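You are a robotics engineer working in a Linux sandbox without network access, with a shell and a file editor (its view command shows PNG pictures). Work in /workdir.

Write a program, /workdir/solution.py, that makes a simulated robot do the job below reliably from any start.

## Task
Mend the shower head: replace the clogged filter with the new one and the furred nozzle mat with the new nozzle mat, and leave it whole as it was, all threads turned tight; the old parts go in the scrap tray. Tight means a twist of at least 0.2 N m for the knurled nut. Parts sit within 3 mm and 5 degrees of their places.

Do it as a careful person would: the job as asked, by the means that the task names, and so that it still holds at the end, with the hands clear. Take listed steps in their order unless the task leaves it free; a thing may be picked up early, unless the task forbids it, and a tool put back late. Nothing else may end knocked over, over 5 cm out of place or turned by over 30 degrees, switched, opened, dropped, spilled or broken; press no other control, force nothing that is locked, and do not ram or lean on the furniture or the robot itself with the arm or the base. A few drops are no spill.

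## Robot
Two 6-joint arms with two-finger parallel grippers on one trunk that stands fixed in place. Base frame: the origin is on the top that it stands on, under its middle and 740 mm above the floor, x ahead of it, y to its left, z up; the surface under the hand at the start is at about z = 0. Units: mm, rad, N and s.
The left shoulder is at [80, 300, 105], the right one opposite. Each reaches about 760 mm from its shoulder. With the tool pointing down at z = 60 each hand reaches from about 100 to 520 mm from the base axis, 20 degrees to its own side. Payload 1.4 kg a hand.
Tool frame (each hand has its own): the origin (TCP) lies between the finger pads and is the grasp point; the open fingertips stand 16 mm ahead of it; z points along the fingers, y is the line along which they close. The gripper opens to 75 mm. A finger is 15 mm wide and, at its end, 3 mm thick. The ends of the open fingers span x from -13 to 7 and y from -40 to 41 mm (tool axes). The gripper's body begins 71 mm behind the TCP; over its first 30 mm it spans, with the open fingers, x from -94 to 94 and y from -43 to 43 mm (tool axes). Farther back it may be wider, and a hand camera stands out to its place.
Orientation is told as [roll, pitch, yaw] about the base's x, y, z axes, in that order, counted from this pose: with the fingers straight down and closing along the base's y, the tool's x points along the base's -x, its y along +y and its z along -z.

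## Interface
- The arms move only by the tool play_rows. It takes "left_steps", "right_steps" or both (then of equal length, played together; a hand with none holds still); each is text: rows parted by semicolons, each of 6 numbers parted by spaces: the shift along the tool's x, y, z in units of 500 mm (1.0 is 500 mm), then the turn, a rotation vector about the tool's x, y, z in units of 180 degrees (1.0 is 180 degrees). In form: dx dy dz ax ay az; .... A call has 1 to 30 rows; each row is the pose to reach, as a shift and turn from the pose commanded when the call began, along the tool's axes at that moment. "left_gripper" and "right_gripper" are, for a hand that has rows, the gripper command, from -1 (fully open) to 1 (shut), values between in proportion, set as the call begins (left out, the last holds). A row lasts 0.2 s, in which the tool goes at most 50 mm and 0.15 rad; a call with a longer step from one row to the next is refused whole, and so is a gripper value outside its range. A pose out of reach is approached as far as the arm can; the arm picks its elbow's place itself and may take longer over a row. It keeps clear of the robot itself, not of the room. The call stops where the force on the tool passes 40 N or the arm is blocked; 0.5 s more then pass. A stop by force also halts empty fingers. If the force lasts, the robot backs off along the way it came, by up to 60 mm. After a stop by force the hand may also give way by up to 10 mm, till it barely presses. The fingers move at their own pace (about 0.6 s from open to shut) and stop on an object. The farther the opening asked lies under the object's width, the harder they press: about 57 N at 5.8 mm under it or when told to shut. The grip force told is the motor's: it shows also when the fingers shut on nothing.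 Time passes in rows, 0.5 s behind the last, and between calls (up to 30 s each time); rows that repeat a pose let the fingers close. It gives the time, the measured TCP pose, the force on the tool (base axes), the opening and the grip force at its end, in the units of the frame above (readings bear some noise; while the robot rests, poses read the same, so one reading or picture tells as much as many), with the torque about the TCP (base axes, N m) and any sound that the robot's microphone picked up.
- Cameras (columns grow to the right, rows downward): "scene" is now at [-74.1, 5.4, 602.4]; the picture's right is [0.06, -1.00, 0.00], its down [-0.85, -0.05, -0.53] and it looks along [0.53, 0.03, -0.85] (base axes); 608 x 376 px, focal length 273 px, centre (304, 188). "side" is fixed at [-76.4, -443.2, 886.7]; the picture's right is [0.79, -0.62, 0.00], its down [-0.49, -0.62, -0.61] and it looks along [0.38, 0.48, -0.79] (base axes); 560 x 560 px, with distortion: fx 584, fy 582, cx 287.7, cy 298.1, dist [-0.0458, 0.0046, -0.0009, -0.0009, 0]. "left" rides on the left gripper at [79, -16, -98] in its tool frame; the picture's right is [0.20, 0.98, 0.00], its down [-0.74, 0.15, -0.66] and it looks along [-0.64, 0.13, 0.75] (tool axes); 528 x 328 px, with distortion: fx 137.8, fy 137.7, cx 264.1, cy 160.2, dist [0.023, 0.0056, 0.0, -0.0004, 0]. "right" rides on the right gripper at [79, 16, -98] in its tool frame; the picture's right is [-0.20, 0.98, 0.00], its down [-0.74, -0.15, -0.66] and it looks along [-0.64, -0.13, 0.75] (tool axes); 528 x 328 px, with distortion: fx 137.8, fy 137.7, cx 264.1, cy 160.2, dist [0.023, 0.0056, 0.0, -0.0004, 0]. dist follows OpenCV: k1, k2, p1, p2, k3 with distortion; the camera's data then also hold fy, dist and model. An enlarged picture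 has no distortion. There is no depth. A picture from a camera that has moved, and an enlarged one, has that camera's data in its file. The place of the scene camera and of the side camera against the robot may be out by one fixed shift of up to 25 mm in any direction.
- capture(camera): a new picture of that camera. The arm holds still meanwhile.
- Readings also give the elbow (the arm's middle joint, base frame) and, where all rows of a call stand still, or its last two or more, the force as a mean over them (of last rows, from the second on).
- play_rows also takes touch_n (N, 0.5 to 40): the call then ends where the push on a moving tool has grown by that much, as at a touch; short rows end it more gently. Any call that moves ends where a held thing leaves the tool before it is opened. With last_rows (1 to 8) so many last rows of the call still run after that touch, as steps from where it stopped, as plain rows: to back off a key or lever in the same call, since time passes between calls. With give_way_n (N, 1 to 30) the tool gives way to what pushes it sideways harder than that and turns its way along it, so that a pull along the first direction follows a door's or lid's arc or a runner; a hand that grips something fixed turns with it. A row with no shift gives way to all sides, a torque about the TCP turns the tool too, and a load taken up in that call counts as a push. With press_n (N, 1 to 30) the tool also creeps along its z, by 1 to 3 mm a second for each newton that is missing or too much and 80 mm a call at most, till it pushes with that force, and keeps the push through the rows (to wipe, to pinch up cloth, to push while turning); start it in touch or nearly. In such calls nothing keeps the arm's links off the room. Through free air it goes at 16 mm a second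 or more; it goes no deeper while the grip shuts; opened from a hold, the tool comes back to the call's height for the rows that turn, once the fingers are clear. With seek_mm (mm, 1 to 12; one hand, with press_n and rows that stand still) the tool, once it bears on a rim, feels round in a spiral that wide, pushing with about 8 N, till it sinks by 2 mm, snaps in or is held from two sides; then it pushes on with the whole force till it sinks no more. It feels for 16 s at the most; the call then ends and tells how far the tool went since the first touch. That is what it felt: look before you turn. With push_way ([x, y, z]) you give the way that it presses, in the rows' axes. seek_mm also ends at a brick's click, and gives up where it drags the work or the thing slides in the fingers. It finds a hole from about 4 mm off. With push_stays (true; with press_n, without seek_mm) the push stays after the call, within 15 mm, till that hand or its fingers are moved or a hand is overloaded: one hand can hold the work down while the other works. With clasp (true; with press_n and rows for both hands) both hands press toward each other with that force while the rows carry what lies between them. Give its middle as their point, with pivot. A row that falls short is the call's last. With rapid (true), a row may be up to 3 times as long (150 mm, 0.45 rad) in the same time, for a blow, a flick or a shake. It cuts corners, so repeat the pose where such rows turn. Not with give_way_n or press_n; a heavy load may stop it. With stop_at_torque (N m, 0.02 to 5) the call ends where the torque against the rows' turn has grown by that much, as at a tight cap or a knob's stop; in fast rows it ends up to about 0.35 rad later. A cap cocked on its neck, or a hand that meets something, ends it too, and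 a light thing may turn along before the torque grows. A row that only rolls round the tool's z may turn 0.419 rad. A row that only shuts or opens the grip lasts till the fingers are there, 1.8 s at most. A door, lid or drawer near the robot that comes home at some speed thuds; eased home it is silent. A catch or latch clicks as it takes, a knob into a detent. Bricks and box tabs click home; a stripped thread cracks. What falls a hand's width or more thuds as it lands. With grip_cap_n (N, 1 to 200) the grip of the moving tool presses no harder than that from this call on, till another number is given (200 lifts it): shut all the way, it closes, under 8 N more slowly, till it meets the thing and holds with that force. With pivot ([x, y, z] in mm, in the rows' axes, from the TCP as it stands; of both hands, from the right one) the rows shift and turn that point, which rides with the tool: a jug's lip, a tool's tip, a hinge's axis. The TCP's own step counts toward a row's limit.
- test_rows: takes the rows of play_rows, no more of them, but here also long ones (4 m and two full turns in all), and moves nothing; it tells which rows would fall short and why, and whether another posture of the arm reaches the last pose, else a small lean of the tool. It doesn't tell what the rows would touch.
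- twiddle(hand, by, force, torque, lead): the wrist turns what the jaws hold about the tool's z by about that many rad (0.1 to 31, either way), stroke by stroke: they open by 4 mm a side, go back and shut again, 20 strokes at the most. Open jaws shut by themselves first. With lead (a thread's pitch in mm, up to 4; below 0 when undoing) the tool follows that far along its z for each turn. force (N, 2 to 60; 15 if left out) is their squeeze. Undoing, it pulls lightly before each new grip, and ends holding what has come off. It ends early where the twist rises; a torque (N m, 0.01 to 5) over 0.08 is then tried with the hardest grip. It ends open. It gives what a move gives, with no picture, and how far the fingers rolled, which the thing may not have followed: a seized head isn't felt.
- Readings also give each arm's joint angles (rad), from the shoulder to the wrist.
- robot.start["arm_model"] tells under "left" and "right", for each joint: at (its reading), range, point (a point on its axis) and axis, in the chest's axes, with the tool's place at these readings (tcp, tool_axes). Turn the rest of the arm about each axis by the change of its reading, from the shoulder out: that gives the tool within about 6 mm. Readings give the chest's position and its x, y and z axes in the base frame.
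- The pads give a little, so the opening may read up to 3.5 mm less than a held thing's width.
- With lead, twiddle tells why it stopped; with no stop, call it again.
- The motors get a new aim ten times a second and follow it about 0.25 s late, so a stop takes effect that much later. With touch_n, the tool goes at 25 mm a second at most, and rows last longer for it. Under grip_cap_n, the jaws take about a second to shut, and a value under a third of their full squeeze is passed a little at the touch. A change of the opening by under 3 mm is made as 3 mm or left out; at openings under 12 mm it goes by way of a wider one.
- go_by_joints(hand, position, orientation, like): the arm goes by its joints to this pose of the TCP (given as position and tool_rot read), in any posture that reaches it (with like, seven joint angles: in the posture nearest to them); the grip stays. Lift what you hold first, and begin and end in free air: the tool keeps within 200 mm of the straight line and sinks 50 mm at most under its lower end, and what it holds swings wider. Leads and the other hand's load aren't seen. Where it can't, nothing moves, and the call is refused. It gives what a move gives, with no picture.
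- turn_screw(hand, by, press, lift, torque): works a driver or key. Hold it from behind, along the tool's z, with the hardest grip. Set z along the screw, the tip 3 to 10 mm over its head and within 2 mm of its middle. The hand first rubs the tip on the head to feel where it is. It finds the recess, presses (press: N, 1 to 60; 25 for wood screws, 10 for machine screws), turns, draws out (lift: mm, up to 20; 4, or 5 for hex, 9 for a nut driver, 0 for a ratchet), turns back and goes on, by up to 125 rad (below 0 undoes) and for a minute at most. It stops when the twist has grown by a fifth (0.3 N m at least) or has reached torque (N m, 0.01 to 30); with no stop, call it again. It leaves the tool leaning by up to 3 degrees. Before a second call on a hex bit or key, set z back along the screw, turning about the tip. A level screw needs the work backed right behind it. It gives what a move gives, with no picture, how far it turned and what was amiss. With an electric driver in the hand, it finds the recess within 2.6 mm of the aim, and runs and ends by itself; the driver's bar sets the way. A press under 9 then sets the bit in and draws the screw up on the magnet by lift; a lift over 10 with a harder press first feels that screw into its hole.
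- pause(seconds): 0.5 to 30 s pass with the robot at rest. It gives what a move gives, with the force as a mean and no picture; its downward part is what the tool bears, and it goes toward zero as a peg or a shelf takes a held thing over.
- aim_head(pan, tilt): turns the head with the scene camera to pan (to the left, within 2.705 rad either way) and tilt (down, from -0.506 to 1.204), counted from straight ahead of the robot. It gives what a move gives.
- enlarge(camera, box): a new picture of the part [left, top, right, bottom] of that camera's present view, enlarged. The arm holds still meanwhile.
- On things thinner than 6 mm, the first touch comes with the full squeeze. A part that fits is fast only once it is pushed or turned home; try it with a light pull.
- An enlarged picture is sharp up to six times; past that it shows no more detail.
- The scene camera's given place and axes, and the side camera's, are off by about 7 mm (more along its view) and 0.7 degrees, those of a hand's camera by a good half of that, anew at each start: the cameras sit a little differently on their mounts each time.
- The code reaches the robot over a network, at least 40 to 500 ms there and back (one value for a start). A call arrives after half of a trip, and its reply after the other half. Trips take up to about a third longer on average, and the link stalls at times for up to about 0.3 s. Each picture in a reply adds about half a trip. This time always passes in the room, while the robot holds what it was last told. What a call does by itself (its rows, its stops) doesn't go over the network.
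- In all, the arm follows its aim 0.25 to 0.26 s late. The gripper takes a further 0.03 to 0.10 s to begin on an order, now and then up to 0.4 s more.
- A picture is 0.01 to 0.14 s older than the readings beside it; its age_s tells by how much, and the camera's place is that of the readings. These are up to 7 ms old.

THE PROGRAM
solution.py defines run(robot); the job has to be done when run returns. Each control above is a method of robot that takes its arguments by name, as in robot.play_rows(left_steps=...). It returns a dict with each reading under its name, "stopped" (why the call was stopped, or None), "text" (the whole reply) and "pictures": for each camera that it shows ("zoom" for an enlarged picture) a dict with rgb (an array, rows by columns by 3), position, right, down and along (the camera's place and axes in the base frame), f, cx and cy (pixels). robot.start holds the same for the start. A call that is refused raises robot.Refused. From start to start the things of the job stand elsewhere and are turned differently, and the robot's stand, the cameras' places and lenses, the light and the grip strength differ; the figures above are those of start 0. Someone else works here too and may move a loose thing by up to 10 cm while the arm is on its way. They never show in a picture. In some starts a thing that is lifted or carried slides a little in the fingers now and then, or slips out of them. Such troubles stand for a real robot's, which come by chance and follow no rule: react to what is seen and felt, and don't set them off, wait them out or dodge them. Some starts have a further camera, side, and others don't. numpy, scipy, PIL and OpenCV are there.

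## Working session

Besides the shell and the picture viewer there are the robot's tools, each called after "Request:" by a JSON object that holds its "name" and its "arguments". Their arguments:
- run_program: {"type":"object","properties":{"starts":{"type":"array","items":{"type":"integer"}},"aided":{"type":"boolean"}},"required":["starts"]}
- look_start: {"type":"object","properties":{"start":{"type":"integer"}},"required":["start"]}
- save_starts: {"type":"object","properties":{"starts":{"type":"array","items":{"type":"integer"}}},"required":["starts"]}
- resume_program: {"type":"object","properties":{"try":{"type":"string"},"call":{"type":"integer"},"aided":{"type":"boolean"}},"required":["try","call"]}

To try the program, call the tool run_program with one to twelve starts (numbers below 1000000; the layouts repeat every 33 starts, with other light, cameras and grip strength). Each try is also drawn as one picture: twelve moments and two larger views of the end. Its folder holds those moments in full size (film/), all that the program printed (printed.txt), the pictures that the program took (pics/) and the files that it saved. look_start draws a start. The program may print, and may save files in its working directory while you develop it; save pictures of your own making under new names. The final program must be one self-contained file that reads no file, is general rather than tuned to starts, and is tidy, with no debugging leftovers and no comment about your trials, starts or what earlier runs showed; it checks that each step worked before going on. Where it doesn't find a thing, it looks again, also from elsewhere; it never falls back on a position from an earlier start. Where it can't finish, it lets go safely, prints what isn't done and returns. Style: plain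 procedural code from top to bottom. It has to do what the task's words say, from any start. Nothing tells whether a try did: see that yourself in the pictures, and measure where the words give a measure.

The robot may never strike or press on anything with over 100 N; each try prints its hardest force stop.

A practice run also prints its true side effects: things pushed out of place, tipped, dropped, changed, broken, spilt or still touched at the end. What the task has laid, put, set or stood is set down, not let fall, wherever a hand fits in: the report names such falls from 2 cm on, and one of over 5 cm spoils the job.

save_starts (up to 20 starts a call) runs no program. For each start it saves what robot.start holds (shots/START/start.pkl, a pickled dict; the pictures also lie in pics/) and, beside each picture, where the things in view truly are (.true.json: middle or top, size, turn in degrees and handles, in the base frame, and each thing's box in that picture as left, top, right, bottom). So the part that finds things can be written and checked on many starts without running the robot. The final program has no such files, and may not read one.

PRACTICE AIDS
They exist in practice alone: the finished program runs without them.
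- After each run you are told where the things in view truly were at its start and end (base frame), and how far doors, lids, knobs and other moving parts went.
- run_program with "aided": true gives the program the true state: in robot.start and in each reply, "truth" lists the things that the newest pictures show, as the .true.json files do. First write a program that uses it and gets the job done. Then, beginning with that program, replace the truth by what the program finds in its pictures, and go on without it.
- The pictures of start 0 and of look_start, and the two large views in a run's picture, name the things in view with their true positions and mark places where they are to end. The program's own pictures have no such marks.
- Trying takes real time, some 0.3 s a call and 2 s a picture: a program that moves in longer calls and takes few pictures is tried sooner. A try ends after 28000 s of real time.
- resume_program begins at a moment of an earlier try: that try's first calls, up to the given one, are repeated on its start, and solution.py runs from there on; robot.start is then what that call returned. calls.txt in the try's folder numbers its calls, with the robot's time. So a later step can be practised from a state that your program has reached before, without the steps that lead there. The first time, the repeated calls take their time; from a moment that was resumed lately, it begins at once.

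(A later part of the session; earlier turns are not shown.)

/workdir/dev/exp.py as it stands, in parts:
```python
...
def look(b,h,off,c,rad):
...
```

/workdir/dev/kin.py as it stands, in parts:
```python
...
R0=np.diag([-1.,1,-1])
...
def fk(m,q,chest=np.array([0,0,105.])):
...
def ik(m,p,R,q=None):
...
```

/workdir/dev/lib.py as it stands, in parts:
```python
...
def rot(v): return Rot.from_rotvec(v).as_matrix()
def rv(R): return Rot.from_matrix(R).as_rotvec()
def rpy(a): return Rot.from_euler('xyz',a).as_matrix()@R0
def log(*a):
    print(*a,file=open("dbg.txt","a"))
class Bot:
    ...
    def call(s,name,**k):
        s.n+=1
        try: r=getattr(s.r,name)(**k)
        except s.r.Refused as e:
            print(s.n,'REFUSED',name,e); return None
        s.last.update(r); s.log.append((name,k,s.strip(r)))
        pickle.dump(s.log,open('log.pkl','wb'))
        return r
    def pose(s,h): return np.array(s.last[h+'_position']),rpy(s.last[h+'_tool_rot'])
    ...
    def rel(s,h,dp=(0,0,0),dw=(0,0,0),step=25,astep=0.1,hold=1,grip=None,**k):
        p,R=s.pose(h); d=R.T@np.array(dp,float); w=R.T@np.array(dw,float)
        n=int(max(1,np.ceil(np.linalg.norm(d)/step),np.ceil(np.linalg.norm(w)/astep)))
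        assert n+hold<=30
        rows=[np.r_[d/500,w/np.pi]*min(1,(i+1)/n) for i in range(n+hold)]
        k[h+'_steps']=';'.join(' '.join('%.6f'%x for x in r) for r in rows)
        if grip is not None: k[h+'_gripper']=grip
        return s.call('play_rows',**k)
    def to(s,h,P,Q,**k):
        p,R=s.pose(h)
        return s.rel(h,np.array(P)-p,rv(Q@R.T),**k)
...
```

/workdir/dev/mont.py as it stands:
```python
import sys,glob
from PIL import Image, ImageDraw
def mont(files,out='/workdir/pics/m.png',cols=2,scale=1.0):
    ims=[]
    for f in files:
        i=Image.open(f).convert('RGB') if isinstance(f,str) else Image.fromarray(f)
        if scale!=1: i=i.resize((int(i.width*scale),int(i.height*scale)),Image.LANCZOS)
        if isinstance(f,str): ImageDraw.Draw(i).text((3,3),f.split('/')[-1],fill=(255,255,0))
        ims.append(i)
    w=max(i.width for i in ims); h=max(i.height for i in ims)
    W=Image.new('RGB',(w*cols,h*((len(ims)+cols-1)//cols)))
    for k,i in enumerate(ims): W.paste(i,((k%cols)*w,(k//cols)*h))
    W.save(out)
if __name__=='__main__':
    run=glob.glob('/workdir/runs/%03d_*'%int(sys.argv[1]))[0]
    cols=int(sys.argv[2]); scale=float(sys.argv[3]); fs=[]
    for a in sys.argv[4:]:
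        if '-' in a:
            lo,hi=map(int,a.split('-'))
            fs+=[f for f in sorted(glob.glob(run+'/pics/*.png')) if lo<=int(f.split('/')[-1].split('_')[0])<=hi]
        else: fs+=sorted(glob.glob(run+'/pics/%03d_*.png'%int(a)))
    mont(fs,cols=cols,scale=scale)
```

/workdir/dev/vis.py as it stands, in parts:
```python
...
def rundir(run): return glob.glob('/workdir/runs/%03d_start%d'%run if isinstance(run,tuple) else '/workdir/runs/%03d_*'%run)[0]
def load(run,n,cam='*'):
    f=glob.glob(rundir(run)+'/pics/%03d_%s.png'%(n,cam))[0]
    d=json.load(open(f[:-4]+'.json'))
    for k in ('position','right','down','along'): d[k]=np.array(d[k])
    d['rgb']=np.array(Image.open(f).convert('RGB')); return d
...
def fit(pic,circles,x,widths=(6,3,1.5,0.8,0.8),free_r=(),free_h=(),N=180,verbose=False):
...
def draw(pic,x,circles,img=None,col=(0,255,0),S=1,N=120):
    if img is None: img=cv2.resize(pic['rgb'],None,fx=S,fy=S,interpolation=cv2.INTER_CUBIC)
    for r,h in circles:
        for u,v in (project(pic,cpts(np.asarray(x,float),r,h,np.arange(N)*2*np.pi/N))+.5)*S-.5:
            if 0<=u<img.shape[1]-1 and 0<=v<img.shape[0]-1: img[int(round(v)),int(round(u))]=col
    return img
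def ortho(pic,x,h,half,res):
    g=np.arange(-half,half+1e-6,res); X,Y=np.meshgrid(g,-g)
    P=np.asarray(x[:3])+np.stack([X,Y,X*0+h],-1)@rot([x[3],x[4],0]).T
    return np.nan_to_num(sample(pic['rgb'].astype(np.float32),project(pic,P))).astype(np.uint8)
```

View /workdir/pics/m.png

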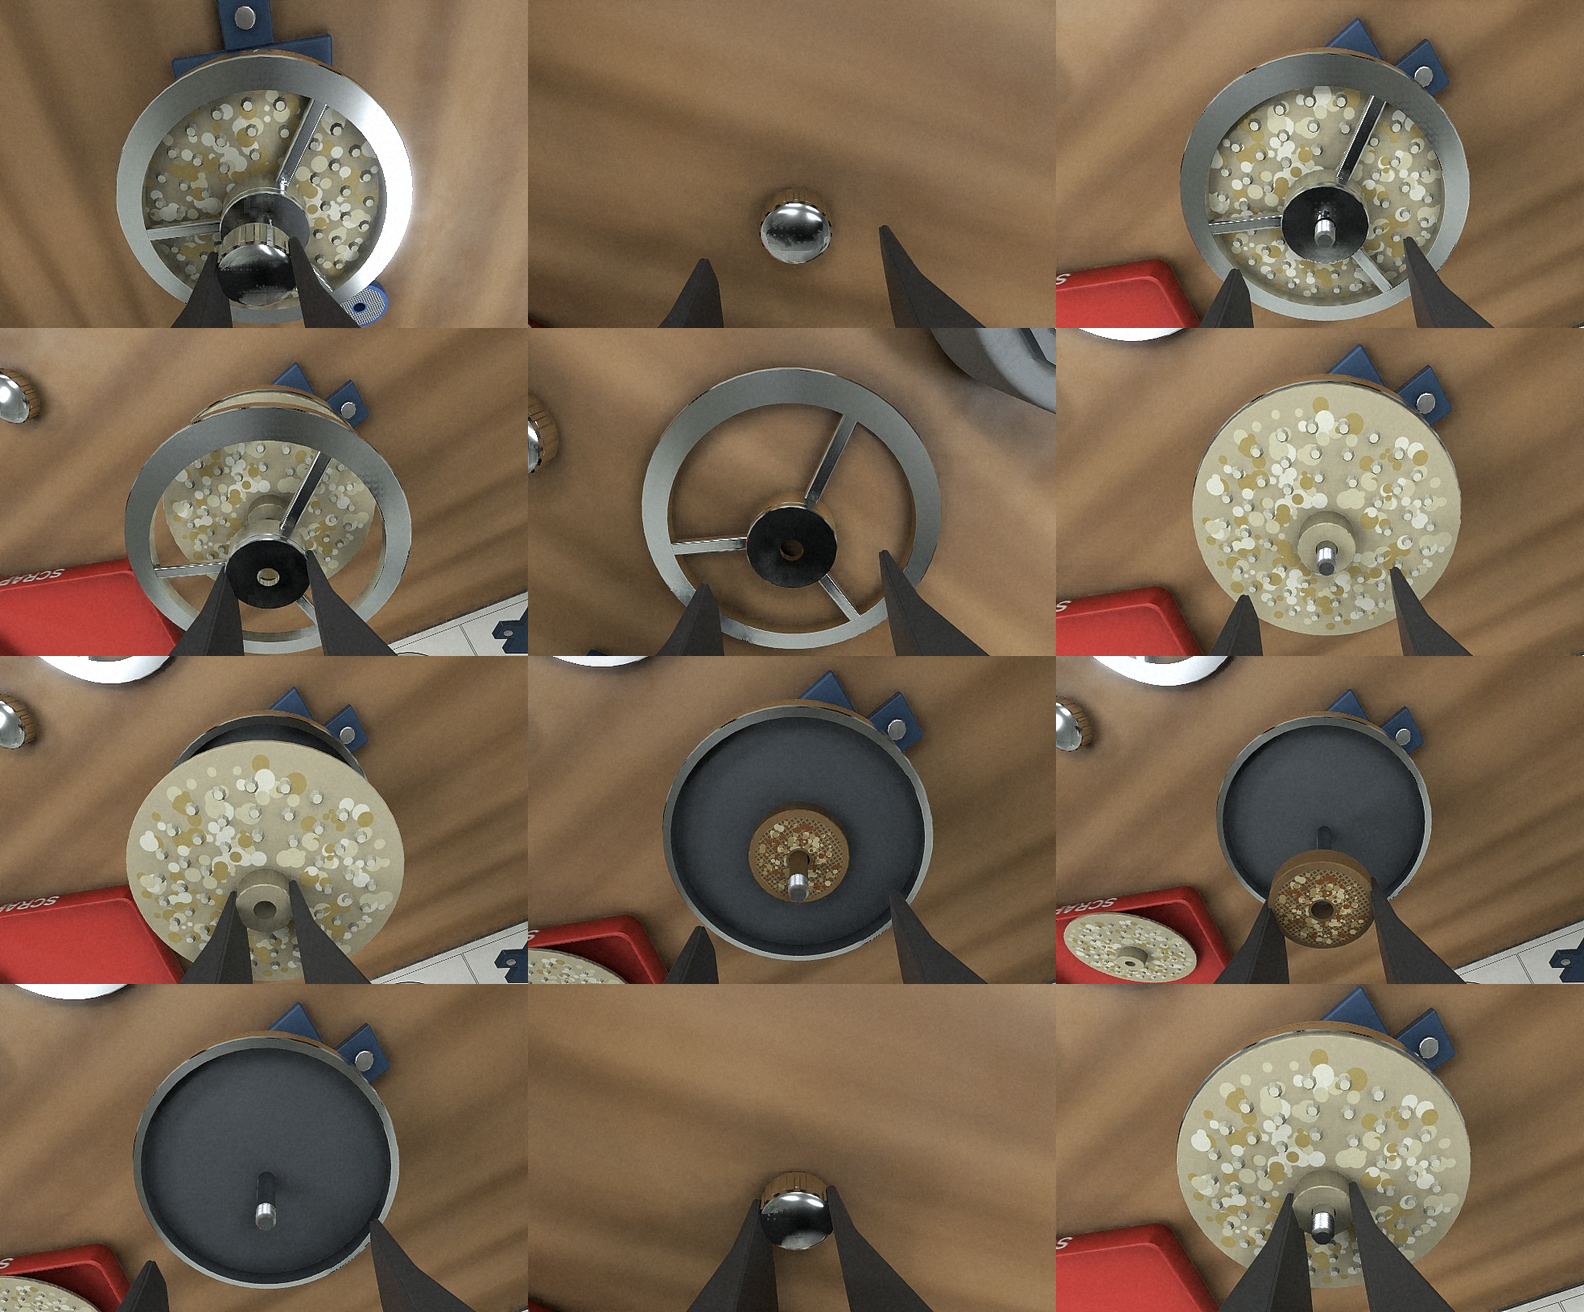

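```bash
cd /workdir/dev; cat > t3.py <<'EOF'
from vis import *
from mont import mont
np.set_printoptions(precision=2,suppress=True,linewidth=170)
L=lambda n:pickle.load(open('/workdir/runs/009_start0/look_%03d.pkl'%n,'rb'))
x0=np.r_[283.8,-7.2,89.34,np.radians([.35,-2.33])]
W=(1.9,1.5,1,.8,.6)
out=[]
p,P,R=L(53); x=fit(p,[(60,0)],np.r_[P-[0,0,50],0,0],(8,5,3,2)); x=fit(p,[(60,0),(50,0)],x,W,verbose=True); x=fit(p,[(60,0),(50,0),(17,10),(4.5,10)],x,W,free_r=[1,2,3],free_h=[2,3],verbose=True); out.append(ortho(p,x,0,65,.25))
p,P,R=L(36); x=fit(p,[(60,0),(50,0),(17,10)],x0,W,free_r=[1,2],free_h=[2],verbose=True)
x1=x-[0,0,6,0,0]
p,P,R=L(57); x=fit(p,[(60,0),(56,0),(11,12)],x1,(3,)+W,free_r=[1,2],free_h=[2],verbose=True); out.append(ortho(p,x,0,65,.25))
p,P,R=L(78); x=fit(p,[(60,0),(56,0),(20.5,-3)],x1,(3,)+W,free_r=[1,2],free_h=[2],verbose=True)
p,P,R=L(99); x=fit(p,[(60,0),(56,0)],x1,(3,)+W,free_r=[1],verbose=True); out.append(draw(p,x,[(60,0),(56,0),(4,-13),(4,24),(4,28)],S=2,N=40)[100:620,280:800])
p,P,R=L(65); x=fit(p,[(56,0)],np.r_[P-[0,0,17],0,0],(8,5,3,2)); x=fit(p,[(56,0),(11,12),(4.6,12)],x,W,free_r=[1,2],free_h=[1,2],verbose=True); print(R.T@(x[:3]-P))
p,P,R=L(86); x=fit(p,[(20.5,0)],np.r_[P-[0,0,6],0,0],(3,2)); x=fit(p,[(20.5,0),(4.6,0)],x,W,free_r=[1],verbose=True); print(R.T@(x[:3]-P))
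p,P,R=L(44); x=fit(p,[(60,0)],np.r_[P-[0,0,17],0,0],(8,5,3,2)); x=fit(p,[(60,0),(50,0),(17,10),(4.5,10)],x,W,free_r=[1,2,3],free_h=[2,3],verbose=True); print(R.T@(x[:3]-P))
mont(out,cols=3)
EOF
python3 t3.py
```

```text
x [128.71  -2.36   4.98] [-3.89  2.01] circles [[60, 0], [50, 0]] [(43, 0.323), (112, 0.132)]
x [128.9   -2.21   5.15] [-3.72  2.7 ] circles [[60.0, 0.0], [50.32406661233257, 0.0], [17.75835713298886, 9.176563531703756], [4.023191378463924, 9.635239985616986]] [(77, 0.181), (105, 0.173), (104, 0.129), (130, 0.118)]
x [285.12  -7.92  88.82] [ 0.1 -2.3] circles [[60.0, 0.0], [49.94190796717621, 0.0], [17.55819535951387, 9.447188554310621]] [(141, 0.094), (137, 0.099), (157, 0.075)]
x [289.16 -10.61  73.49] [ 0.09 -2.4 ] circles [[60.0, 0.0], [54.437027669223696, 0.0], [12.586766735511942, 12.703707168934303]] [(161, 0.066), (27, 0.214), (148, 0.085)]
x [287.44  -9.02  74.94] [-2.07 -4.28] circles [[60.0, 0.0], [56.241400965736744, 0.0], [22.37953254363686, -2.0080075349344257]] [(81, 0.157), (113, 0.111), (139, 0.135)]
x [286.95  -7.98  74.84] [-2.41 -4.34] circles [[60.0, 0.0], [56.16182677164083, 0.0]] [(92, 0.104), (107, 0.123)]
x [279.77  -5.8  134.72] [ 0.28 -2.97] circles [[56.0, 0.0], [11.787200590870027, 12.024020856063249], [4.439176434703016, 12.693222278166255]] [(151, 0.067), (124, 0.092), (180, 0.055)]
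[ 2.45  0.53 16.12]
x [284.11  -8.31 142.74] [0.99 1.  ] circles [[20.5, 0.0], [4.954722899332796, 0.0]] [(95, 0.189), (99, 0.131)]
[-1.36  0.42  6.63]
x [281.93  -6.94 130.58] [ 0.46 -2.5 ] circles [[60.0, 0.0], [49.96010225121137, 0.0], [17.504728442241156, 9.315716829444682], [4.605970101904236, 9.32856008883]] [(129, 0.109), (132, 0.077), (139, 0.081), (180, 0.062)]
[ 1.94 -0.25 17.56]
```

View /workdir/pics/m.png

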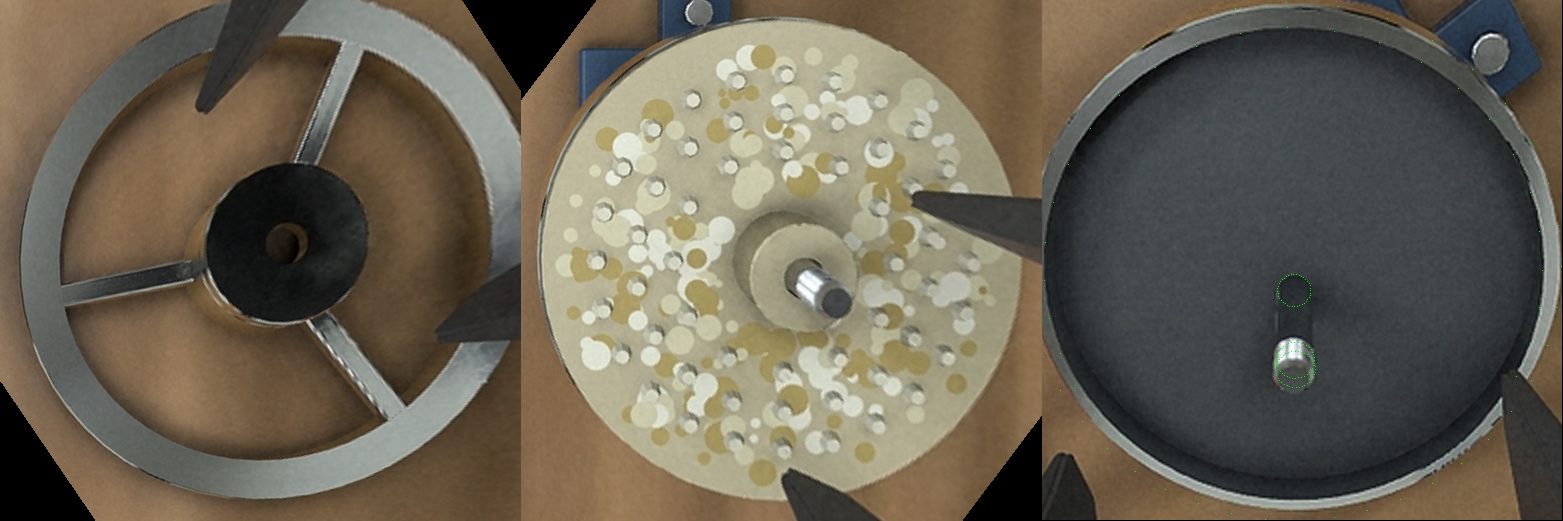

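```bash
cd /workdir
cat > solution.py <<'EOF'
import sys; sys.path.insert(0,'/workdir/dev')
from exp import *
def extra(r): return [l for l in r['text'].split('\n') if not l.startswith(('left_','right_','chest','head','t:','right joints'))]
def run(robot):
    b=Bot(robot); h='right'
    b.call('pause',seconds=.5)
    off=np.array([1.69,3.38,-2.35])
    x=np.r_[283.8,-7.2,89.34,np.radians([.35,-2.33])]; yaw=np.radians(-25)
    N=rot([x[3],x[4],0]); n=N[:,2]; Q=N@rpy([0,0,yaw])
    G=np.array([282.9,-7.1,100.4])
    for k,d in enumerate(((0,0),(1,0),(0,1),(-1,0),(0,-1),(1.5,1),(-2,0),(0,2.5),(3,0),(0,-3),(-2,2),(2,2),(-2,-2))):
        T=G+[*d,0]
        for i in range(3): b.to(h,T+n*36,Q,step=6)
        p0=b.pose(h)[0]-G-n*36
        r=b.rel(h,-n*16,step=1.5,hold=1); p=b.pose(h)[0]-G
        log(d,'hover err',p0,'then',p-n*(p@n),'h %.1f'%(p@n),b.last[h+'_force'])
        if p@n>24:
            look(b,h,off,x+[0,0,20,0,0],70); log([(t['centre'],t['tilt']) for t in b.last['truth'] if 'furred' in t['name']])
            if k%2==0:
                t0=b.last['t']; r=b.rel(h,hold=2,press_n=6,seek_mm=5); p=b.pose(h)[0]-G
                log('   seek %.1f'%(b.last['t']-t0),p-n*(p@n),'h %.1f'%(p@n),b.last[h+'_force'],extra(r))
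            else:
              for rad in (2.5,5):
                a=np.arange(1,13)*np.pi/6
                r=b.call('play_rows',right_steps=';'.join('%f %f 0 0 0 0'%(rad*np.cos(t)/500,rad*np.sin(t)/500) for t in a)+';0 0 0 0 0 0'); p=b.pose(h)[0]-G
                log('   circle',rad,p-n*(p@n),'h %.1f'%(p@n),b.last[h+'_force'],extra(r))
                if p@n<24: break
        b.rel(h,n*(36-p@n),step=4)
EOF
```

```text
(no output)
```

Request:
{"name": "resume_program", "arguments": {"try": "009_start0", "call": 237, "aided": true}}

```text
start 0: the program ran to its end; ended at 613 s after 93 calls; force stops 0; side effects: rose old mat is still touched; picture: runs/010_start0/film.png
truly, at the start (base frame, mm): new filter middle [228.0, 116.0, 5.0], turned 20.0 degrees; new nozzle mat middle [418.0, 229.0, 8.0], turned -94.0 degrees; face frame middle [283.0, -13.0, 89.0], turned -90.0 degrees; knurled nut middle [283.0, -13.0, 105.0], turned -90.0 degrees; furred nozzle mat middle [283.0, -13.0, 85.0], turned -90.0 degrees; scrap tray top [300.0, -274.0, 4.0], turned -117.0 degrees; scrap tray middle [300.0, -274.0, 13.0], turned -117.0 degrees; shower head leaflet middle [619.0, 89.0, 133.0], turned -94.0 degrees
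truly, at the end (base frame, mm): new filter middle [228.0, 116.0, 5.0], turned 20.0 degrees; new nozzle mat middle [418.0, 229.0, 8.0], turned -94.0 degrees; face frame middle [131.0, -12.0, 8.0], turned -21.0 degrees; knurled nut middle [151.0, -116.0, 8.0], turned -50.0 degrees; furred nozzle mat middle [278.0, -16.0, 115.0], turned -93.0 degrees; scrap tray top [300.0, -274.0, 4.0], turned -117.0 degrees; scrap tray middle [300.0, -274.0, 13.0], turned -117.0 degrees; shower head leaflet middle [619.0, 89.0, 133.0], turned -94.0 degrees
```

```bash
cd /workdir; cat runs/010*/dbg.txt | cut -c1-330
```

```text
(0, 0) hover err [0.06 0.22 0.63] then [ 0.38 -0.25  0.01] h 24.0 [0.2, 1.7, -0.1]
[([282.0, -14.0, 110.0], 1)]
   seek 19.3 [ 1.63 -0.81  0.06] h -1.7 [-0.4, 1.2, 9.4] ['the right tool went since the first touch: [0.7, -0.3, -0.9]']
(1, 0) hover err [ 1.36 -0.58  1.33] then [ 0.58 -0.67  0.02] h 21.6 [0.9, 0.2, 0.6]
(0, 1) hover err [0.06 1.32 0.43] then [-1.33  0.78 -0.05] h 28.8 [1.1, 0.2, 6.4]
[([280.0, -12.0, 115.0], 1)]
   seek 17.5 [-3.14  2.57 -0.11] h 28.5 [-0.2, -3.4, 5.9] ['the right tool went since the first touch: [-0.7, 0.5, 0.0]']
(-1, 0) hover err [-1.24  0.32 -2.47] then [-2.63  0.18 -0.11] h 28.7 [2.0, 2.1, 5.2]
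[([278.0, -13.0, 115.0], 1)]
   circle 2.5 [-3.14  0.17 -0.13] h 28.6 [-2.1, -1.1, 2.0] []
   circle 5 [-2.54 -0.43 -0.11] h 28.4 [-3.0, -2.4, 1.2] []
(0, -1) hover err [-0.44 -0.38 -0.47] then [-1.93 -1.52 -0.09] h 28.7 [0.8, 0.3, 4.7]
[([281.0, -15.0, 115.0], 2)]
   seek 17.5 [-3.06 -0.43 -0.13] h 28.1 [0.0, -4.4, 6.3] ['the right tool went since the first touch: [-0.9, 0.4, -0.3]']
(1.5, 1) hover err [ 1.76  3.42 -2.57] then [1.56 2.77 0.08] h 28.5 [0.4, 1.4, 4.9]
[([283.0, -10.0, 115.0], 1)]
   circle 2.5 [0.86 3.27 0.06] h 28.6 [-2.7, -1.8, 3.0] []
   circle 5 [0.76 3.17 0.05] h 28.5 [-2.7, -2.4, 1.6] []
(-2, 0) hover err [-2.04 -0.98  0.23] then [-2.82 -1.22 -0.12] h 28.9 [2.3, 1.5, 6.6]
[([278.0, -14.0, 115.0], 1)]
   seek 17.5 [-5.24  0.97 -0.21] h 28.6 [0.0, -2.7, 5.9] ['the right tool went since the first touch: [-0.7, 0.4, -0.1]']
(0, 2.5) hover err [-0.14  3.62 -2.07] then [1.08 4.98 0.07] h 29.0 [1.8, 1.9, 4.0]
[([282.0, -8.0, 115.0], 1)]
   circle 2.5 [1.28 4.18 0.08] h 29.1 [0.8, 1.0, 3.4] []
   circle 5 [0.78 4.58 0.06] h 29.0 [-2.2, -1.8, 1.7] []
(3, 0) hover err [3.26 0.32 0.03] then [ 1.81 -1.18  0.07] h 19.9 [0.3, 0.6, 1.1]
(0, -3) hover err [-0.64 -3.58  0.83] then [-0.33 -4.62 -0.04] h 28.9 [2.7, 3.5, 6.1]
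[([281.0, -17.0, 115.0], 2)]
   circle 2.5 [-0.93 -4.22 -0.06] h 28.9 [-0.8, -0.6, 1.6] []
   circle 5 [-1.13 -3.92 -0.07] h 28.8 [-1.6, -0.1, 1.3] []
(-2, 2) hover err [-1.44  2.22  0.33] then [-3.63  0.88 -0.14] h 28.8 [2.3, 2.0, 6.8]
[([278.0, -13.0, 115.0], 1)]
   seek 17.5 [-5.84  2.87 -0.22] h 28.5 [-0.6, -3.6, 8.1] ['the right tool went since the first touch: [-0.7, 0.6, -0.1]']
(2, 2) hover err [ 4.16  4.02 -3.07] then [3.76 3.67 0.18] h 28.5 [2.4, 2.7, 6.0]
[([285.0, -9.0, 115.0], 2)]
   circle 2.5 [3.26 3.77 0.16] h 28.6 [-0.3, -0.3, 1.7] []
   circle 5 [3.76 3.37 0.17] h 28.5 [-2.1, -2.1, 1.3] []
(-2, -2) hover err [-2.64 -2.68 -0.17] then [-3.33 -3.22 -0.16] h 28.9 [0.9, 0.6, 3.9]
[([279.0, -17.0, 115.0], 1)]
   seek 17.5 [-4.86 -2.23 -0.21] h 28.1 [1.0, -3.0, 10.5] ['the right tool went since the first touch: [-0.8, 0.2, -0.3]']
```

```bash
cd /workdir
cat > dev/ident.py <<'EOF'
from exp import *
from kin import fk, ik
class Cmd:
    def __init__(s,b,h):
        s.b=b; s.h=h; s.m=b.r.start['arm_model'][h]; s.P,s.R=b.pose(h); s.q=ik(s.m,s.P,s.R)[0]; s.data=[]
    def play(s,poses,tag='',**k):
        rows=[np.r_[s.R.T@(P-s.P)/500,rv(s.R.T@R)/np.pi] for P,R in poses]
        k[s.h+'_steps']=';'.join(' '.join('%.7f'%x for x in r) for r in rows)
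        r=s.b.call('play_rows',**k); s.P,s.R=poses[-1]; s.q=ik(s.m,s.P,s.R,s.q)[0]
        p,R=s.b.pose(s.h)
        s.data.append(dict(tag=tag,c=s.q,q=ik(s.m,p,R,s.q)[0],P=s.P,p=p,qr=r[s.h+'_joint angles'],F=r.get(s.h+'_mean force',r[s.h+'_force']),T=r[s.h+'_ft_torque'],t=r['t']))
        pickle.dump(s.data,open('ident_%s.pkl'%s.h,'wb'))
    def line(s,P,R,n,hold=0,**k):
        w=rv(R@s.R.T); P=np.array(P,float)
        s.play([(s.P+(P-s.P)*min(1,(i+1)/n),rot(w*min(1,(i+1)/n))@s.R) for i in range(n+hold)],**k)
    def joints(s,qs,**k): s.play([fk(s.m,q)[:2] for q in qs],**k)
EOF
cat > solution.py <<'EOF'
import sys; sys.path.insert(0,'/workdir/dev')
from ident import *
def run(robot):
    b=Bot(robot); c=Cmd(b,'right')
    c.line((380,-330,125),rpy([0,0,-1.1]),12,tag='go')
    q0=c.q.copy()
    for j in (0,1,3,4,5,6):
        e=np.zeros(7); e[j]=.002 if j<4 else .004
        for k in list(range(1,8))+list(range(6,-8,-1))+list(range(-6,1)):
            c.joints([q0+k*e],tag='j%d'%j)
    rng=np.random.default_rng(0); P0,R0=c.P,c.R
    for i in range(25):
        c.line(P0+rng.normal(0,5,3),R0,3,tag='rand')
        if i%5==0: c.line(c.P,R0,8,tag='still')
    A=np.array([1,1,0,1,2,2,2])*.012
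    for i in range(12):
        P=P0+rng.normal(0,5,3); c.line(P,R0,3,tag='rand'); q=c.q
        c.joints([q+A*(-1)**k*(1-k/10) for k in range(11)],tag='dith')
EOF
```

```text
(no output)
```

Request:
{"name": "run_program", "arguments": {"starts": [0,4], "aided": true}}

```text
start 0: the program ran to its end; ended at 262 s after 223 calls; force stops 0; side effects: none; picture: runs/011_start0/film.png
truly, at the start (base frame, mm): new filter middle [228.0, 116.0, 5.0], turned 20.0 degrees; new nozzle mat middle [418.0, 229.0, 8.0], turned -94.0 degrees; face frame middle [283.0, -13.0, 89.0], turned -90.0 degrees; knurled nut middle [283.0, -13.0, 105.0], turned -90.0 degrees; furred nozzle mat middle [283.0, -13.0, 85.0], turned -90.0 degrees; scrap tray top [300.0, -274.0, 4.0], turned -117.0 degrees; scrap tray middle [300.0, -274.0, 13.0], turned -117.0 degrees; shower head leaflet middle [619.0, 89.0, 133.0], turned -94.0 degrees
truly, at the end (base frame, mm): new filter middle [228.0, 116.0, 5.0], turned 20.0 degrees; new nozzle mat middle [418.0, 229.0, 8.0], turned -94.0 degrees; face frame middle [283.0, -13.0, 89.0], turned -90.0 degrees; knurled nut middle [283.0, -13.0, 105.0], turned -90.0 degrees; furred nozzle mat middle [283.0, -13.0, 85.0], turned -90.0 degrees; scrap tray top [300.0, -274.0, 4.0], turned -117.0 degrees; scrap tray middle [300.0, -274.0, 13.0], turned -117.0 degrees; shower head leaflet middle [619.0, 89.0, 133.0], turned -94.0 degrees

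start 4: the program ran to its end; ended at 278 s after 223 calls; force stops 0; side effects: none; picture: runs/011_start4/film.png
truly, at the start (base frame, mm): new filter middle [151.0, 172.0, 5.0], turned 106.0 degrees; new nozzle mat middle [290.0, 336.0, 8.0], turned 125.0 degrees; face frame middle [278.0, 64.0, 89.0], turned -94.0 degrees; knurled nut middle [278.0, 64.0, 105.0], turned -94.0 degrees; furred nozzle mat middle [278.0, 64.0, 85.0], turned -94.0 degrees; scrap tray top [242.0, -193.0, 4.0], turned -104.0 degrees; scrap tray middle [242.0, -193.0, 13.0], turned -104.0 degrees; shower head leaflet middle [598.0, 94.0, 133.0], turned -100.0 degrees
truly, at the end (base frame, mm): new filter middle [151.0, 172.0, 5.0], turned 106.0 degrees; new nozzle mat middle [290.0, 336.0, 8.0], turned 125.0 degrees; face frame middle [278.0, 64.0, 89.0], turned -94.0 degrees; knurled nut middle [278.0, 64.0, 105.0], turned -94.0 degrees; furred nozzle mat middle [278.0, 64.0, 85.0], turned -94.0 degrees; scrap tray top [242.0, -193.0, 4.0], turned -104.0 degrees; scrap tray middle [242.0, -193.0, 13.0], turned -104.0 degrees; shower head leaflet middle [598.0, 94.0, 133.0], turned -100.0 degrees
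```

```bash
cd /workdir/dev; python3 -c "import matplotlib; print(matplotlib.__version__)"; cat > plot.py <<'EOF'
import numpy as np, cv2
COL=[(220,0,0),(0,0,220),(0,150,0),(200,120,0),(150,0,150),(0,150,150)]
def plot(series,title='',w=400,h=260,line=True):
    im=np.full((h,w,3),255,np.uint8); X=np.concatenate([s[0] for s in series]); Y=np.concatenate([s[1] for s in series])
    x0,x1,y0,y1=X.min(),X.max()+1e-9,Y.min(),Y.max()+1e-9
    f=lambda x,y:(int(10+(x-x0)/(x1-x0)*(w-20)),int(h-10-(y-y0)/(y1-y0)*(h-35)))
    cv2.line(im,f(x0,0),f(x1,0),(190,)*3); cv2.line(im,f(0,y0),f(0,y1),(190,)*3)
    for k,(x,y) in enumerate(series):
        p=[f(*a) for a in zip(x,y)]
        for a in p: cv2.circle(im,a,2,COL[k%6],-1)
        if line: cv2.polylines(im,[np.array(p)],False,COL[k%6],1,cv2.LINE_AA)
    cv2.putText(im,'%s x %.3g..%.3g y %.3g..%.3g'%(title,x0,x1,y0,y1),(4,14),0,.42,(0,0,0),1,cv2.LINE_AA); cv2.rectangle(im,(0,0),(w-1,h-1),(0,0,0))
    return im
EOF
cat > t4.py <<'EOF'
from vis import *
from plot import plot
from mont import mont
D=[pickle.load(open(rundir((11,s))+'/ident_right.pkl','rb')) for s in (0,4)]
out=[]
for j in (0,1,3,4,5,6):
    S=[]
    for d in D:
        e=[k for k in d if k['tag']=='j%d'%j]; c0=d[0]['c'][j]
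        S.append((np.array([k['c'][j]-c0 for k in e])*1e3,np.array([k['q'][j]-c0 for k in e])*1e3))
    out.append(plot(S,'j%d'%j))
for j in (0,1,3,4,5,6):
    S=[]
    for tag in ('rand','dith'):
      for d in D:
        I=[i for i,k in enumerate(d) if k['tag']==tag]; b=1 if tag=='rand' else 2
        S.append((np.array([d[i]['c'][j]-d[i-b]['q'][j] for i in I])*1e3,np.array([d[i]['q'][j]-d[i]['c'][j] for i in I])*1e3))
    out.append(plot(S,'j%d err vs pull'%j,line=False))
mont(out,cols=3)
EOF
python3 t4.py
```

```text
Traceback (most recent call last):
  File "<string>", line 1, in <module>
    import matplotlib; print(matplotlib.__version__)
    ^^^^^^^^^^^^^^^^^
ModuleNotFoundError: No module named 'matplotlib'
```

View /workdir/pics/m.png

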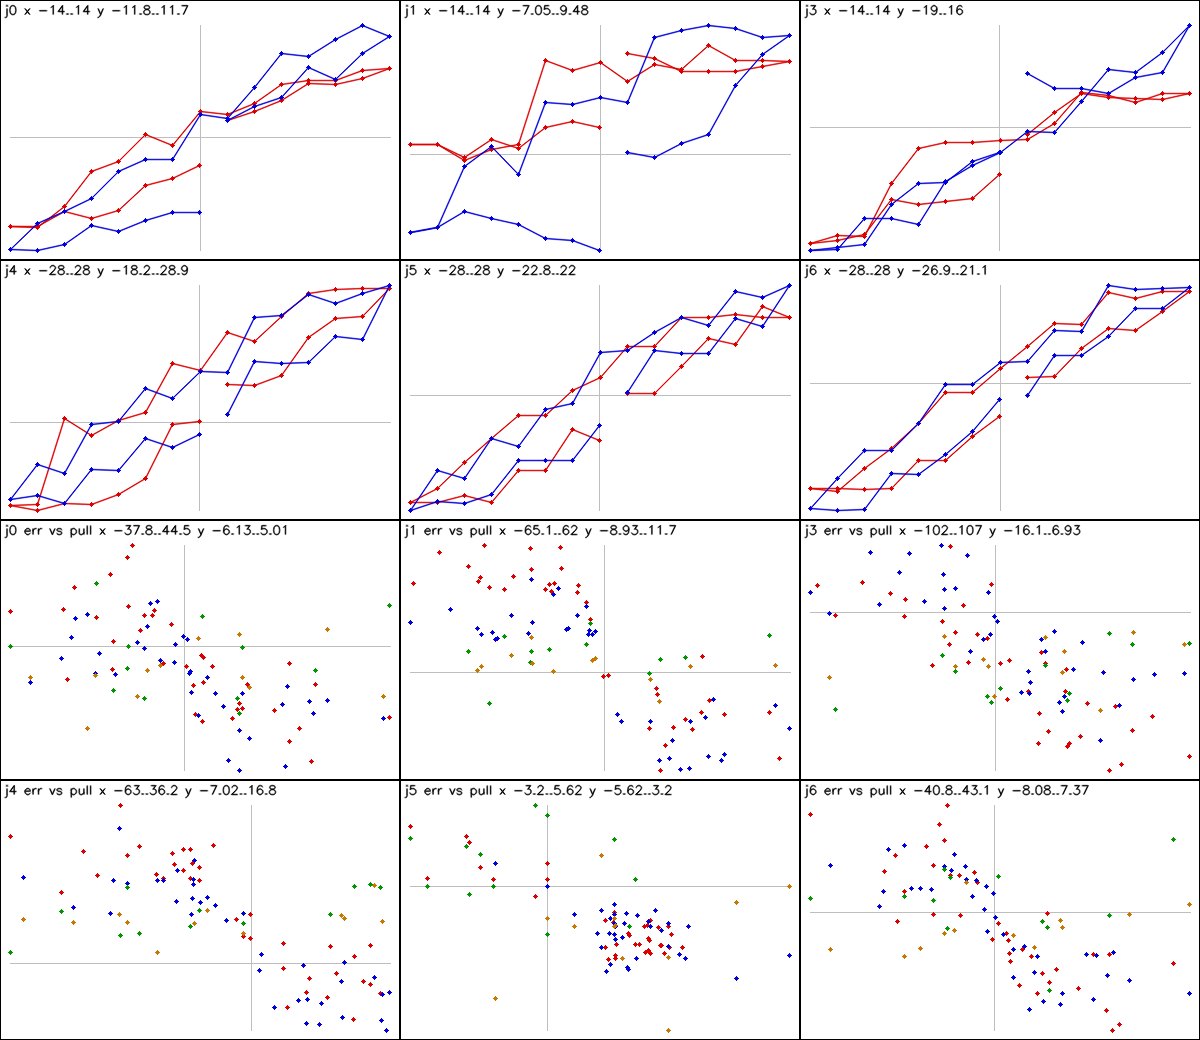

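```bash
cd /workdir/dev; cat > t5.py <<'EOF'
from vis import *
np.set_printoptions(precision=2,suppress=True,linewidth=170)
D=[pickle.load(open(rundir((11,s))+'/ident_right.pkl','rb')) for s in (0,4)]
for d in D:
    for tag in ('rand','dith'):
        E=np.array([k['p']-k['P'] for k in d if k['tag']==tag]); Q=np.array([k['q']-k['c'] for k in d if k['tag']==tag])*1e3
        print(tag,E.mean(0),E.std(0),Q.mean(0),Q.std(0))
    print('still',[ (d[i]['p']-d[i-1]['p']).round(1).tolist() for i,k in enumerate(d) if k['tag']=='still'])
for tag,j in (('j0',0),('j5',5)):
  for a,b in list(zip(*[[k for k in d if k['tag']==tag] for d in D]))[6:22]:
    print(tag,'%.0f'%((a['c']-D[0][0]['c'])[j]*1e3),((a['q']-D[0][0]['c'])*1e3).round(1)[[0,1,3,4,5,6]],((b['q']-D[1][0]['c'])*1e3).round(1)[[0,1,3,4,5,6]],a['t'],a['F'])
EOF
python3 t5.py
```

```text
rand [ 0.11 -0.05  0.55] [1.05 0.92 1.18] [-0.71  3.31  0.   -5.84  5.51 -1.36 -0.77] [2.6  6.51 0.   6.03 6.23 1.42 4.03]
dith [ 0.21 -0.32  1.06] [0.51 0.4  0.62] [-0.54  1.71  0.   -6.42  5.39  0.75  0.62] [1.93 1.81 0.   2.6  2.28 1.53 2.51]
still [[0.2, 0.0, 0.0], [0.2, 0.0, 0.1], [-0.1, 0.1, 0.0], [-0.6, 0.4, 0.0], [0.1, 0.0, -0.1]]
rand [-0.09 -0.21  0.67] [1.17 0.7  1.16] [-1.59  0.09  0.   -2.4   2.67 -1.85 -0.89] [2.13 5.57 0.   5.21 6.05 0.94 3.44]
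dith [ 0.07 -0.17  1.17] [0.41 0.39 0.43] [-1.33  0.58  0.   -5.12  4.63 -1.85 -1.16] [1.36 1.32 0.   2.37 1.55 1.77 1.39]
still [[0.0, 0.0, 0.0], [0.2, 0.0, 0.0], [0.0, 0.0, 0.0], [0.1, -0.1, -0.1], [0.4, -0.1, -0.1]]
j0 14 [ 7.2  7.2 -1.8  4.4 -1.1 -3.8] [10.5  1.5  2.7 -1.7 -3.1 -0.5] 9.8 [-0.9, 0.2, -0.4]
j0 12 [ 6.9  7.2 -1.8  4.4 -1.1 -4.1] [11.7  1.6  2.1 -1.3 -3.1  0.7] 10.7 [0.1, 0.7, -0.8]
j0 10 [ 5.9  7.2 -1.8  4.4 -1.1 -3.1] [10.2  1.9  1.8 -1.2 -3.1  0.2] 11.7 [0.1, -0.4, -1.1]
j0 8 [ 5.9  7.2 -1.8  4.4 -1.1 -3.1] [ 8.4  1.5  2.7 -1.7 -3.1 -1.6] 12.6 [1.2, 0.1, -1.0]
j0 6 [ 5.4  7.  -2.4  5.1 -1.1 -1.6] [ 8.7  1.5  2.8 -1.7 -3.1 -1.3] 13.6 [1.6, -0.1, 0.1]
j0 4 [ 3.5  5.7 -0.2  1.5 -0.8 -3.6] [ 5.1  0.6  2.5 -1.3 -2.3  1.1] 14.5 [2.6, 0.1, 0.0]
j0 2 [ 2.3  7.7 -2.   2.9  0.4  0.3] [ 1.9  1.6 -0.4  0.6 -2.3 -0.1] 15.5 [0.8, 0.5, 0.6]
j0 0 [ 2.6  7.6 -2.3  3.2  0.4  0.6] [ 2.3  1.4 -0.3  0.1 -1.6  0.3] 16.4 [1.2, -0.2, 0.7]
j0 -2 [-0.9  5.   0.3  1.7 -0.8 -0.9] [-2.3  1.3 -0.6 -0.3 -2.2 -3.3] 17.4 [2.1, -0.4, 1.6]
j0 -4 [ 0.3  6.4 -1.   3.3  0.5  0.3] [-2.4  0.9 -0.1 -0.4 -2.2 -3.4] 18.3 [0.7, -0.5, 0.6]
j0 -6 [-2.6  5.5  0.6  3.1 -0.3  0.4] [-3.6  0.3  0.7 -1.4 -2.8  1.4] 19.3 [1.9, 0.3, -0.1]
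j0 -8 [-3.6  6.4  1.3  2.2 -1.1  1.4] [-6.4  0.2  0.8 -1.4 -2.8  1.6] 20.2 [0.1, -0.1, -0.5]
j0 -10 [-7.3  6.4  0.9  1.3  0.4  0.7] [-7.8  1.  -0.2 -1.2 -2.8  0.2] 21.2 [0.8, -0.1, 1.2]
j0 -12 [-9.4  4.6  1.7  0.8 -0.8 -1.4] [-9.   1.5 -0.6  1.  -2.3 -1. ] 22.1 [3.7, -0.4, 0.1]
j0 -14 [-9.4  6.4  0.5  3.  -1.1 -1.4] [-11.8   0.7   0.3  -1.3  -2.8  -1.8] 23.1 [0.2, 0.3, -0.8]
j0 -12 [-9.4  6.4  0.5  3.  -1.1 -1.4] [-11.8   0.7   0.3  -1.3  -2.8  -1.8] 24.0 [-1.0, 0.7, -0.3]
j5 28 [-1.7  1.3 -4.5  3.6 15.6  1.4] [-2.4  0.6 -5.1  5.  22.   2.7] 117.2 [0.1, 0.4, 0.2]
j5 24 [-1.7  1.3 -4.6  3.6 15.6  1.4] [-0.2  0.8 -4.7  1.1 19.5  0.9] 118.1 [0.0, 0.2, 0.5]
j5 20 [ 0.2  1.9 -4.9  4.1 16.2  1.3] [ 1.4  0.8 -4.7  2.7 20.8  2.4] 119.1 [0.1, -0.6, -0.4]
j5 16 [-1.1  1.2 -4.3  3.5 15.6  2. ] [-2.8  1.8 -5.2  5.  14.   0.2] 120.0 [1.5, -0.1, 0.2]
j5 12 [ 0.2  1.5 -5.1  4.  15.6  1.3] [-1.2  1.5 -5.2  4.  15.6 -0.2] 121.0 [0.1, 0.3, 0.4]
j5 8 [-1.2  2.3 -5.8  4.6  9.8  1.9] [-1.4  1.9 -5.6  5.1 12.6  1.6] 122.0 [-0.6, -0.1, -1.1]
j5 4 [-0.2  2.2 -5.7  4.6  9.8  1.8] [-1.3 -0.4 -2.6 -0.2  8.9 -0.3] 122.9 [-0.4, 0.4, -1.0]
j5 0 [ -0.    2.9 -10.6   7.4   3.6   2. ] [ 0.7  2.2 -5.3  2.6  8.6  0.7] 123.9 [-2.2, -0.3, -0.7]
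j5 -4 [ -0.9   2.3 -10.4   6.1   0.9   2.1] [-3.1  0.6 -2.8  3.5 -1.6 -0.1] 124.9 [0.7, -1.2, -0.4]
j5 -8 [-1.2  2.5 -8.   3.6 -4.1  1.8] [-1.1 -0.1 -2.7  2.5 -2.8 -0.1] 125.8 [0.4, -0.8, 0.6]
j5 -12 [-1.   2.  -7.   3.1 -4.1  2. ] [ -0.1  -0.4   0.9   1.2 -10.2  -1.1] 126.8 [0.9, -0.6, 0.1]
j5 -16 [-2.   3.9 -9.   5.5 -8.6  1. ] [ 0.4 -1.1  1.9 -0.3 -8.6 -0.6] 127.8 [-3.2, 1.2, -1.0]
j5 -20 [ -3.1   1.6  -5.8   3.4 -13.4   1.9] [ -1.8  -0.3   1.    1.  -16.6  -0.7] 128.7 [-2.6, 0.8, -1.0]
j5 -24 [ -0.2   2.5  -6.2   3.  -18.4   0.9] [  0.5  -1.6   2.2  -0.2 -15.   -0.4] 129.7 [-0.1, -0.3, -0.2]
j5 -28 [ -1.4   1.8  -5.3   2.5 -21.2   1.7] [  1.5  -2.1   3.7  -1.3 -22.8  -0.4] 130.6 [-0.3, 0.1, 0.5]
j5 -24 [ -1.4   1.8  -5.3   2.5 -21.2   1.7] [ -0.6   0.3   1.1   2.6 -21.1  -0.6] 131.6 [-0.6, -0.2, -0.2]
```

```bash
cd /workdir
cat >> dev/ident.py <<'EOF'
    A=np.array([1,1,0,1,2,2,2])*.012
    def settle(s,P,R,n=3,amp=1,m=10):
        w=rv(R@s.R.T); P=np.array(P,float); q=ik(s.m,P,R,s.q)[0]
        s.play([(s.P+(P-s.P)*(i+1)/n,rot(w*(i+1)/n)@s.R) for i in range(n)]+[fk(s.m,q+amp*s.A*(-1)**k*(1-k/m))[:2] for k in range(m+1)])
    def sync(s): s.P,s.R=s.b.pose(s.h)
    def creep(s,d,n,A):
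        s.play([fk(s.m,ik(s.m,s.P+d*(k+1)/n,s.R,s.q)[0]+A*(-1)**k*(k<n-1))[:2] for k in range(n)])
def extra(r): return [l for l in r['text'].split('\n') if not l.startswith(('left_','right_','chest','head','t:','right joints'))]
EOF
cat > solution.py <<'EOF'
import sys; sys.path.insert(0,'/workdir/dev')
from ident import *
def run(robot):
    robot.start['arm_model']=pickle.load(open('/workdir/shots/0/start.pkl','rb'))['arm_model']
    b=Bot(robot); h='right'
    b.call('pause',seconds=.5); c=Cmd(b,h)
    x=np.r_[283.8,-7.2,89.34,np.radians([.35,-2.33])]; yaw=np.radians(-25)
    N=rot([x[3],x[4],0]); n=N[:,2]; Q=N@rpy([0,0,yaw])
    G=np.array([284.0,-7.9,100.4])
    c.settle(G+n*36,Q,5); c.sync()
    for name,A in (('none',0*c.A),('half',.6*c.A),('full',c.A),('alt',np.array([.6,1,0,-1,1,.5,.5])*.012),('lift',np.array([.7,1,0,1,-1.5,.7,.7])*.011)):
      E=[];H=[];ok=[]
      for k in range(8):
        c.settle(G+n*36,Q,3,m=6); H.append(b.pose(h)[0]-c.P)
        c.creep(-n*14,14,A); p=b.pose(h)[0]-G; E.append(p-n*(p@n)); ok.append(round(p@n))
        c.line(G+n*36,Q,4)
      log(name,'hover',np.mean(H,0),np.std(H,0),'end',np.mean(E,0),np.std(E,0),ok,[e[:2].round(1).tolist() for e,o in zip(E,ok) if o>26])
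EOF
```

```text
(no output)
```

Request:
{"name": "resume_program", "arguments": {"try": "009_start0", "call": 237, "aided": true}}

```text
start 0: the program ran to its end; ended at 680 s after 122 calls; force stops 0; side effects: rose old mat is still touched; picture: runs/012_start0/film.png
truly, at the start (base frame, mm): new filter middle [228.0, 116.0, 5.0], turned 20.0 degrees; new nozzle mat middle [418.0, 229.0, 8.0], turned -94.0 degrees; face frame middle [283.0, -13.0, 89.0], turned -90.0 degrees; knurled nut middle [283.0, -13.0, 105.0], turned -90.0 degrees; furred nozzle mat middle [283.0, -13.0, 85.0], turned -90.0 degrees; scrap tray top [300.0, -274.0, 4.0], turned -117.0 degrees; scrap tray middle [300.0, -274.0, 13.0], turned -117.0 degrees; shower head leaflet middle [619.0, 89.0, 133.0], turned -94.0 degrees
truly, at the end (base frame, mm): new filter middle [228.0, 116.0, 5.0], turned 20.0 degrees; new nozzle mat middle [418.0, 229.0, 8.0], turned -94.0 degrees; face frame middle [131.0, -12.0, 8.0], turned -21.0 degrees; knurled nut middle [151.0, -116.0, 8.0], turned -50.0 degrees; furred nozzle mat middle [283.0, -13.0, 120.0], turned -93.0 degrees; scrap tray top [300.0, -274.0, 4.0], turned -117.0 degrees; scrap tray middle [300.0, -274.0, 13.0], turned -117.0 degrees; shower head leaflet middle [619.0, 89.0, 133.0], turned -94.0 degrees
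```

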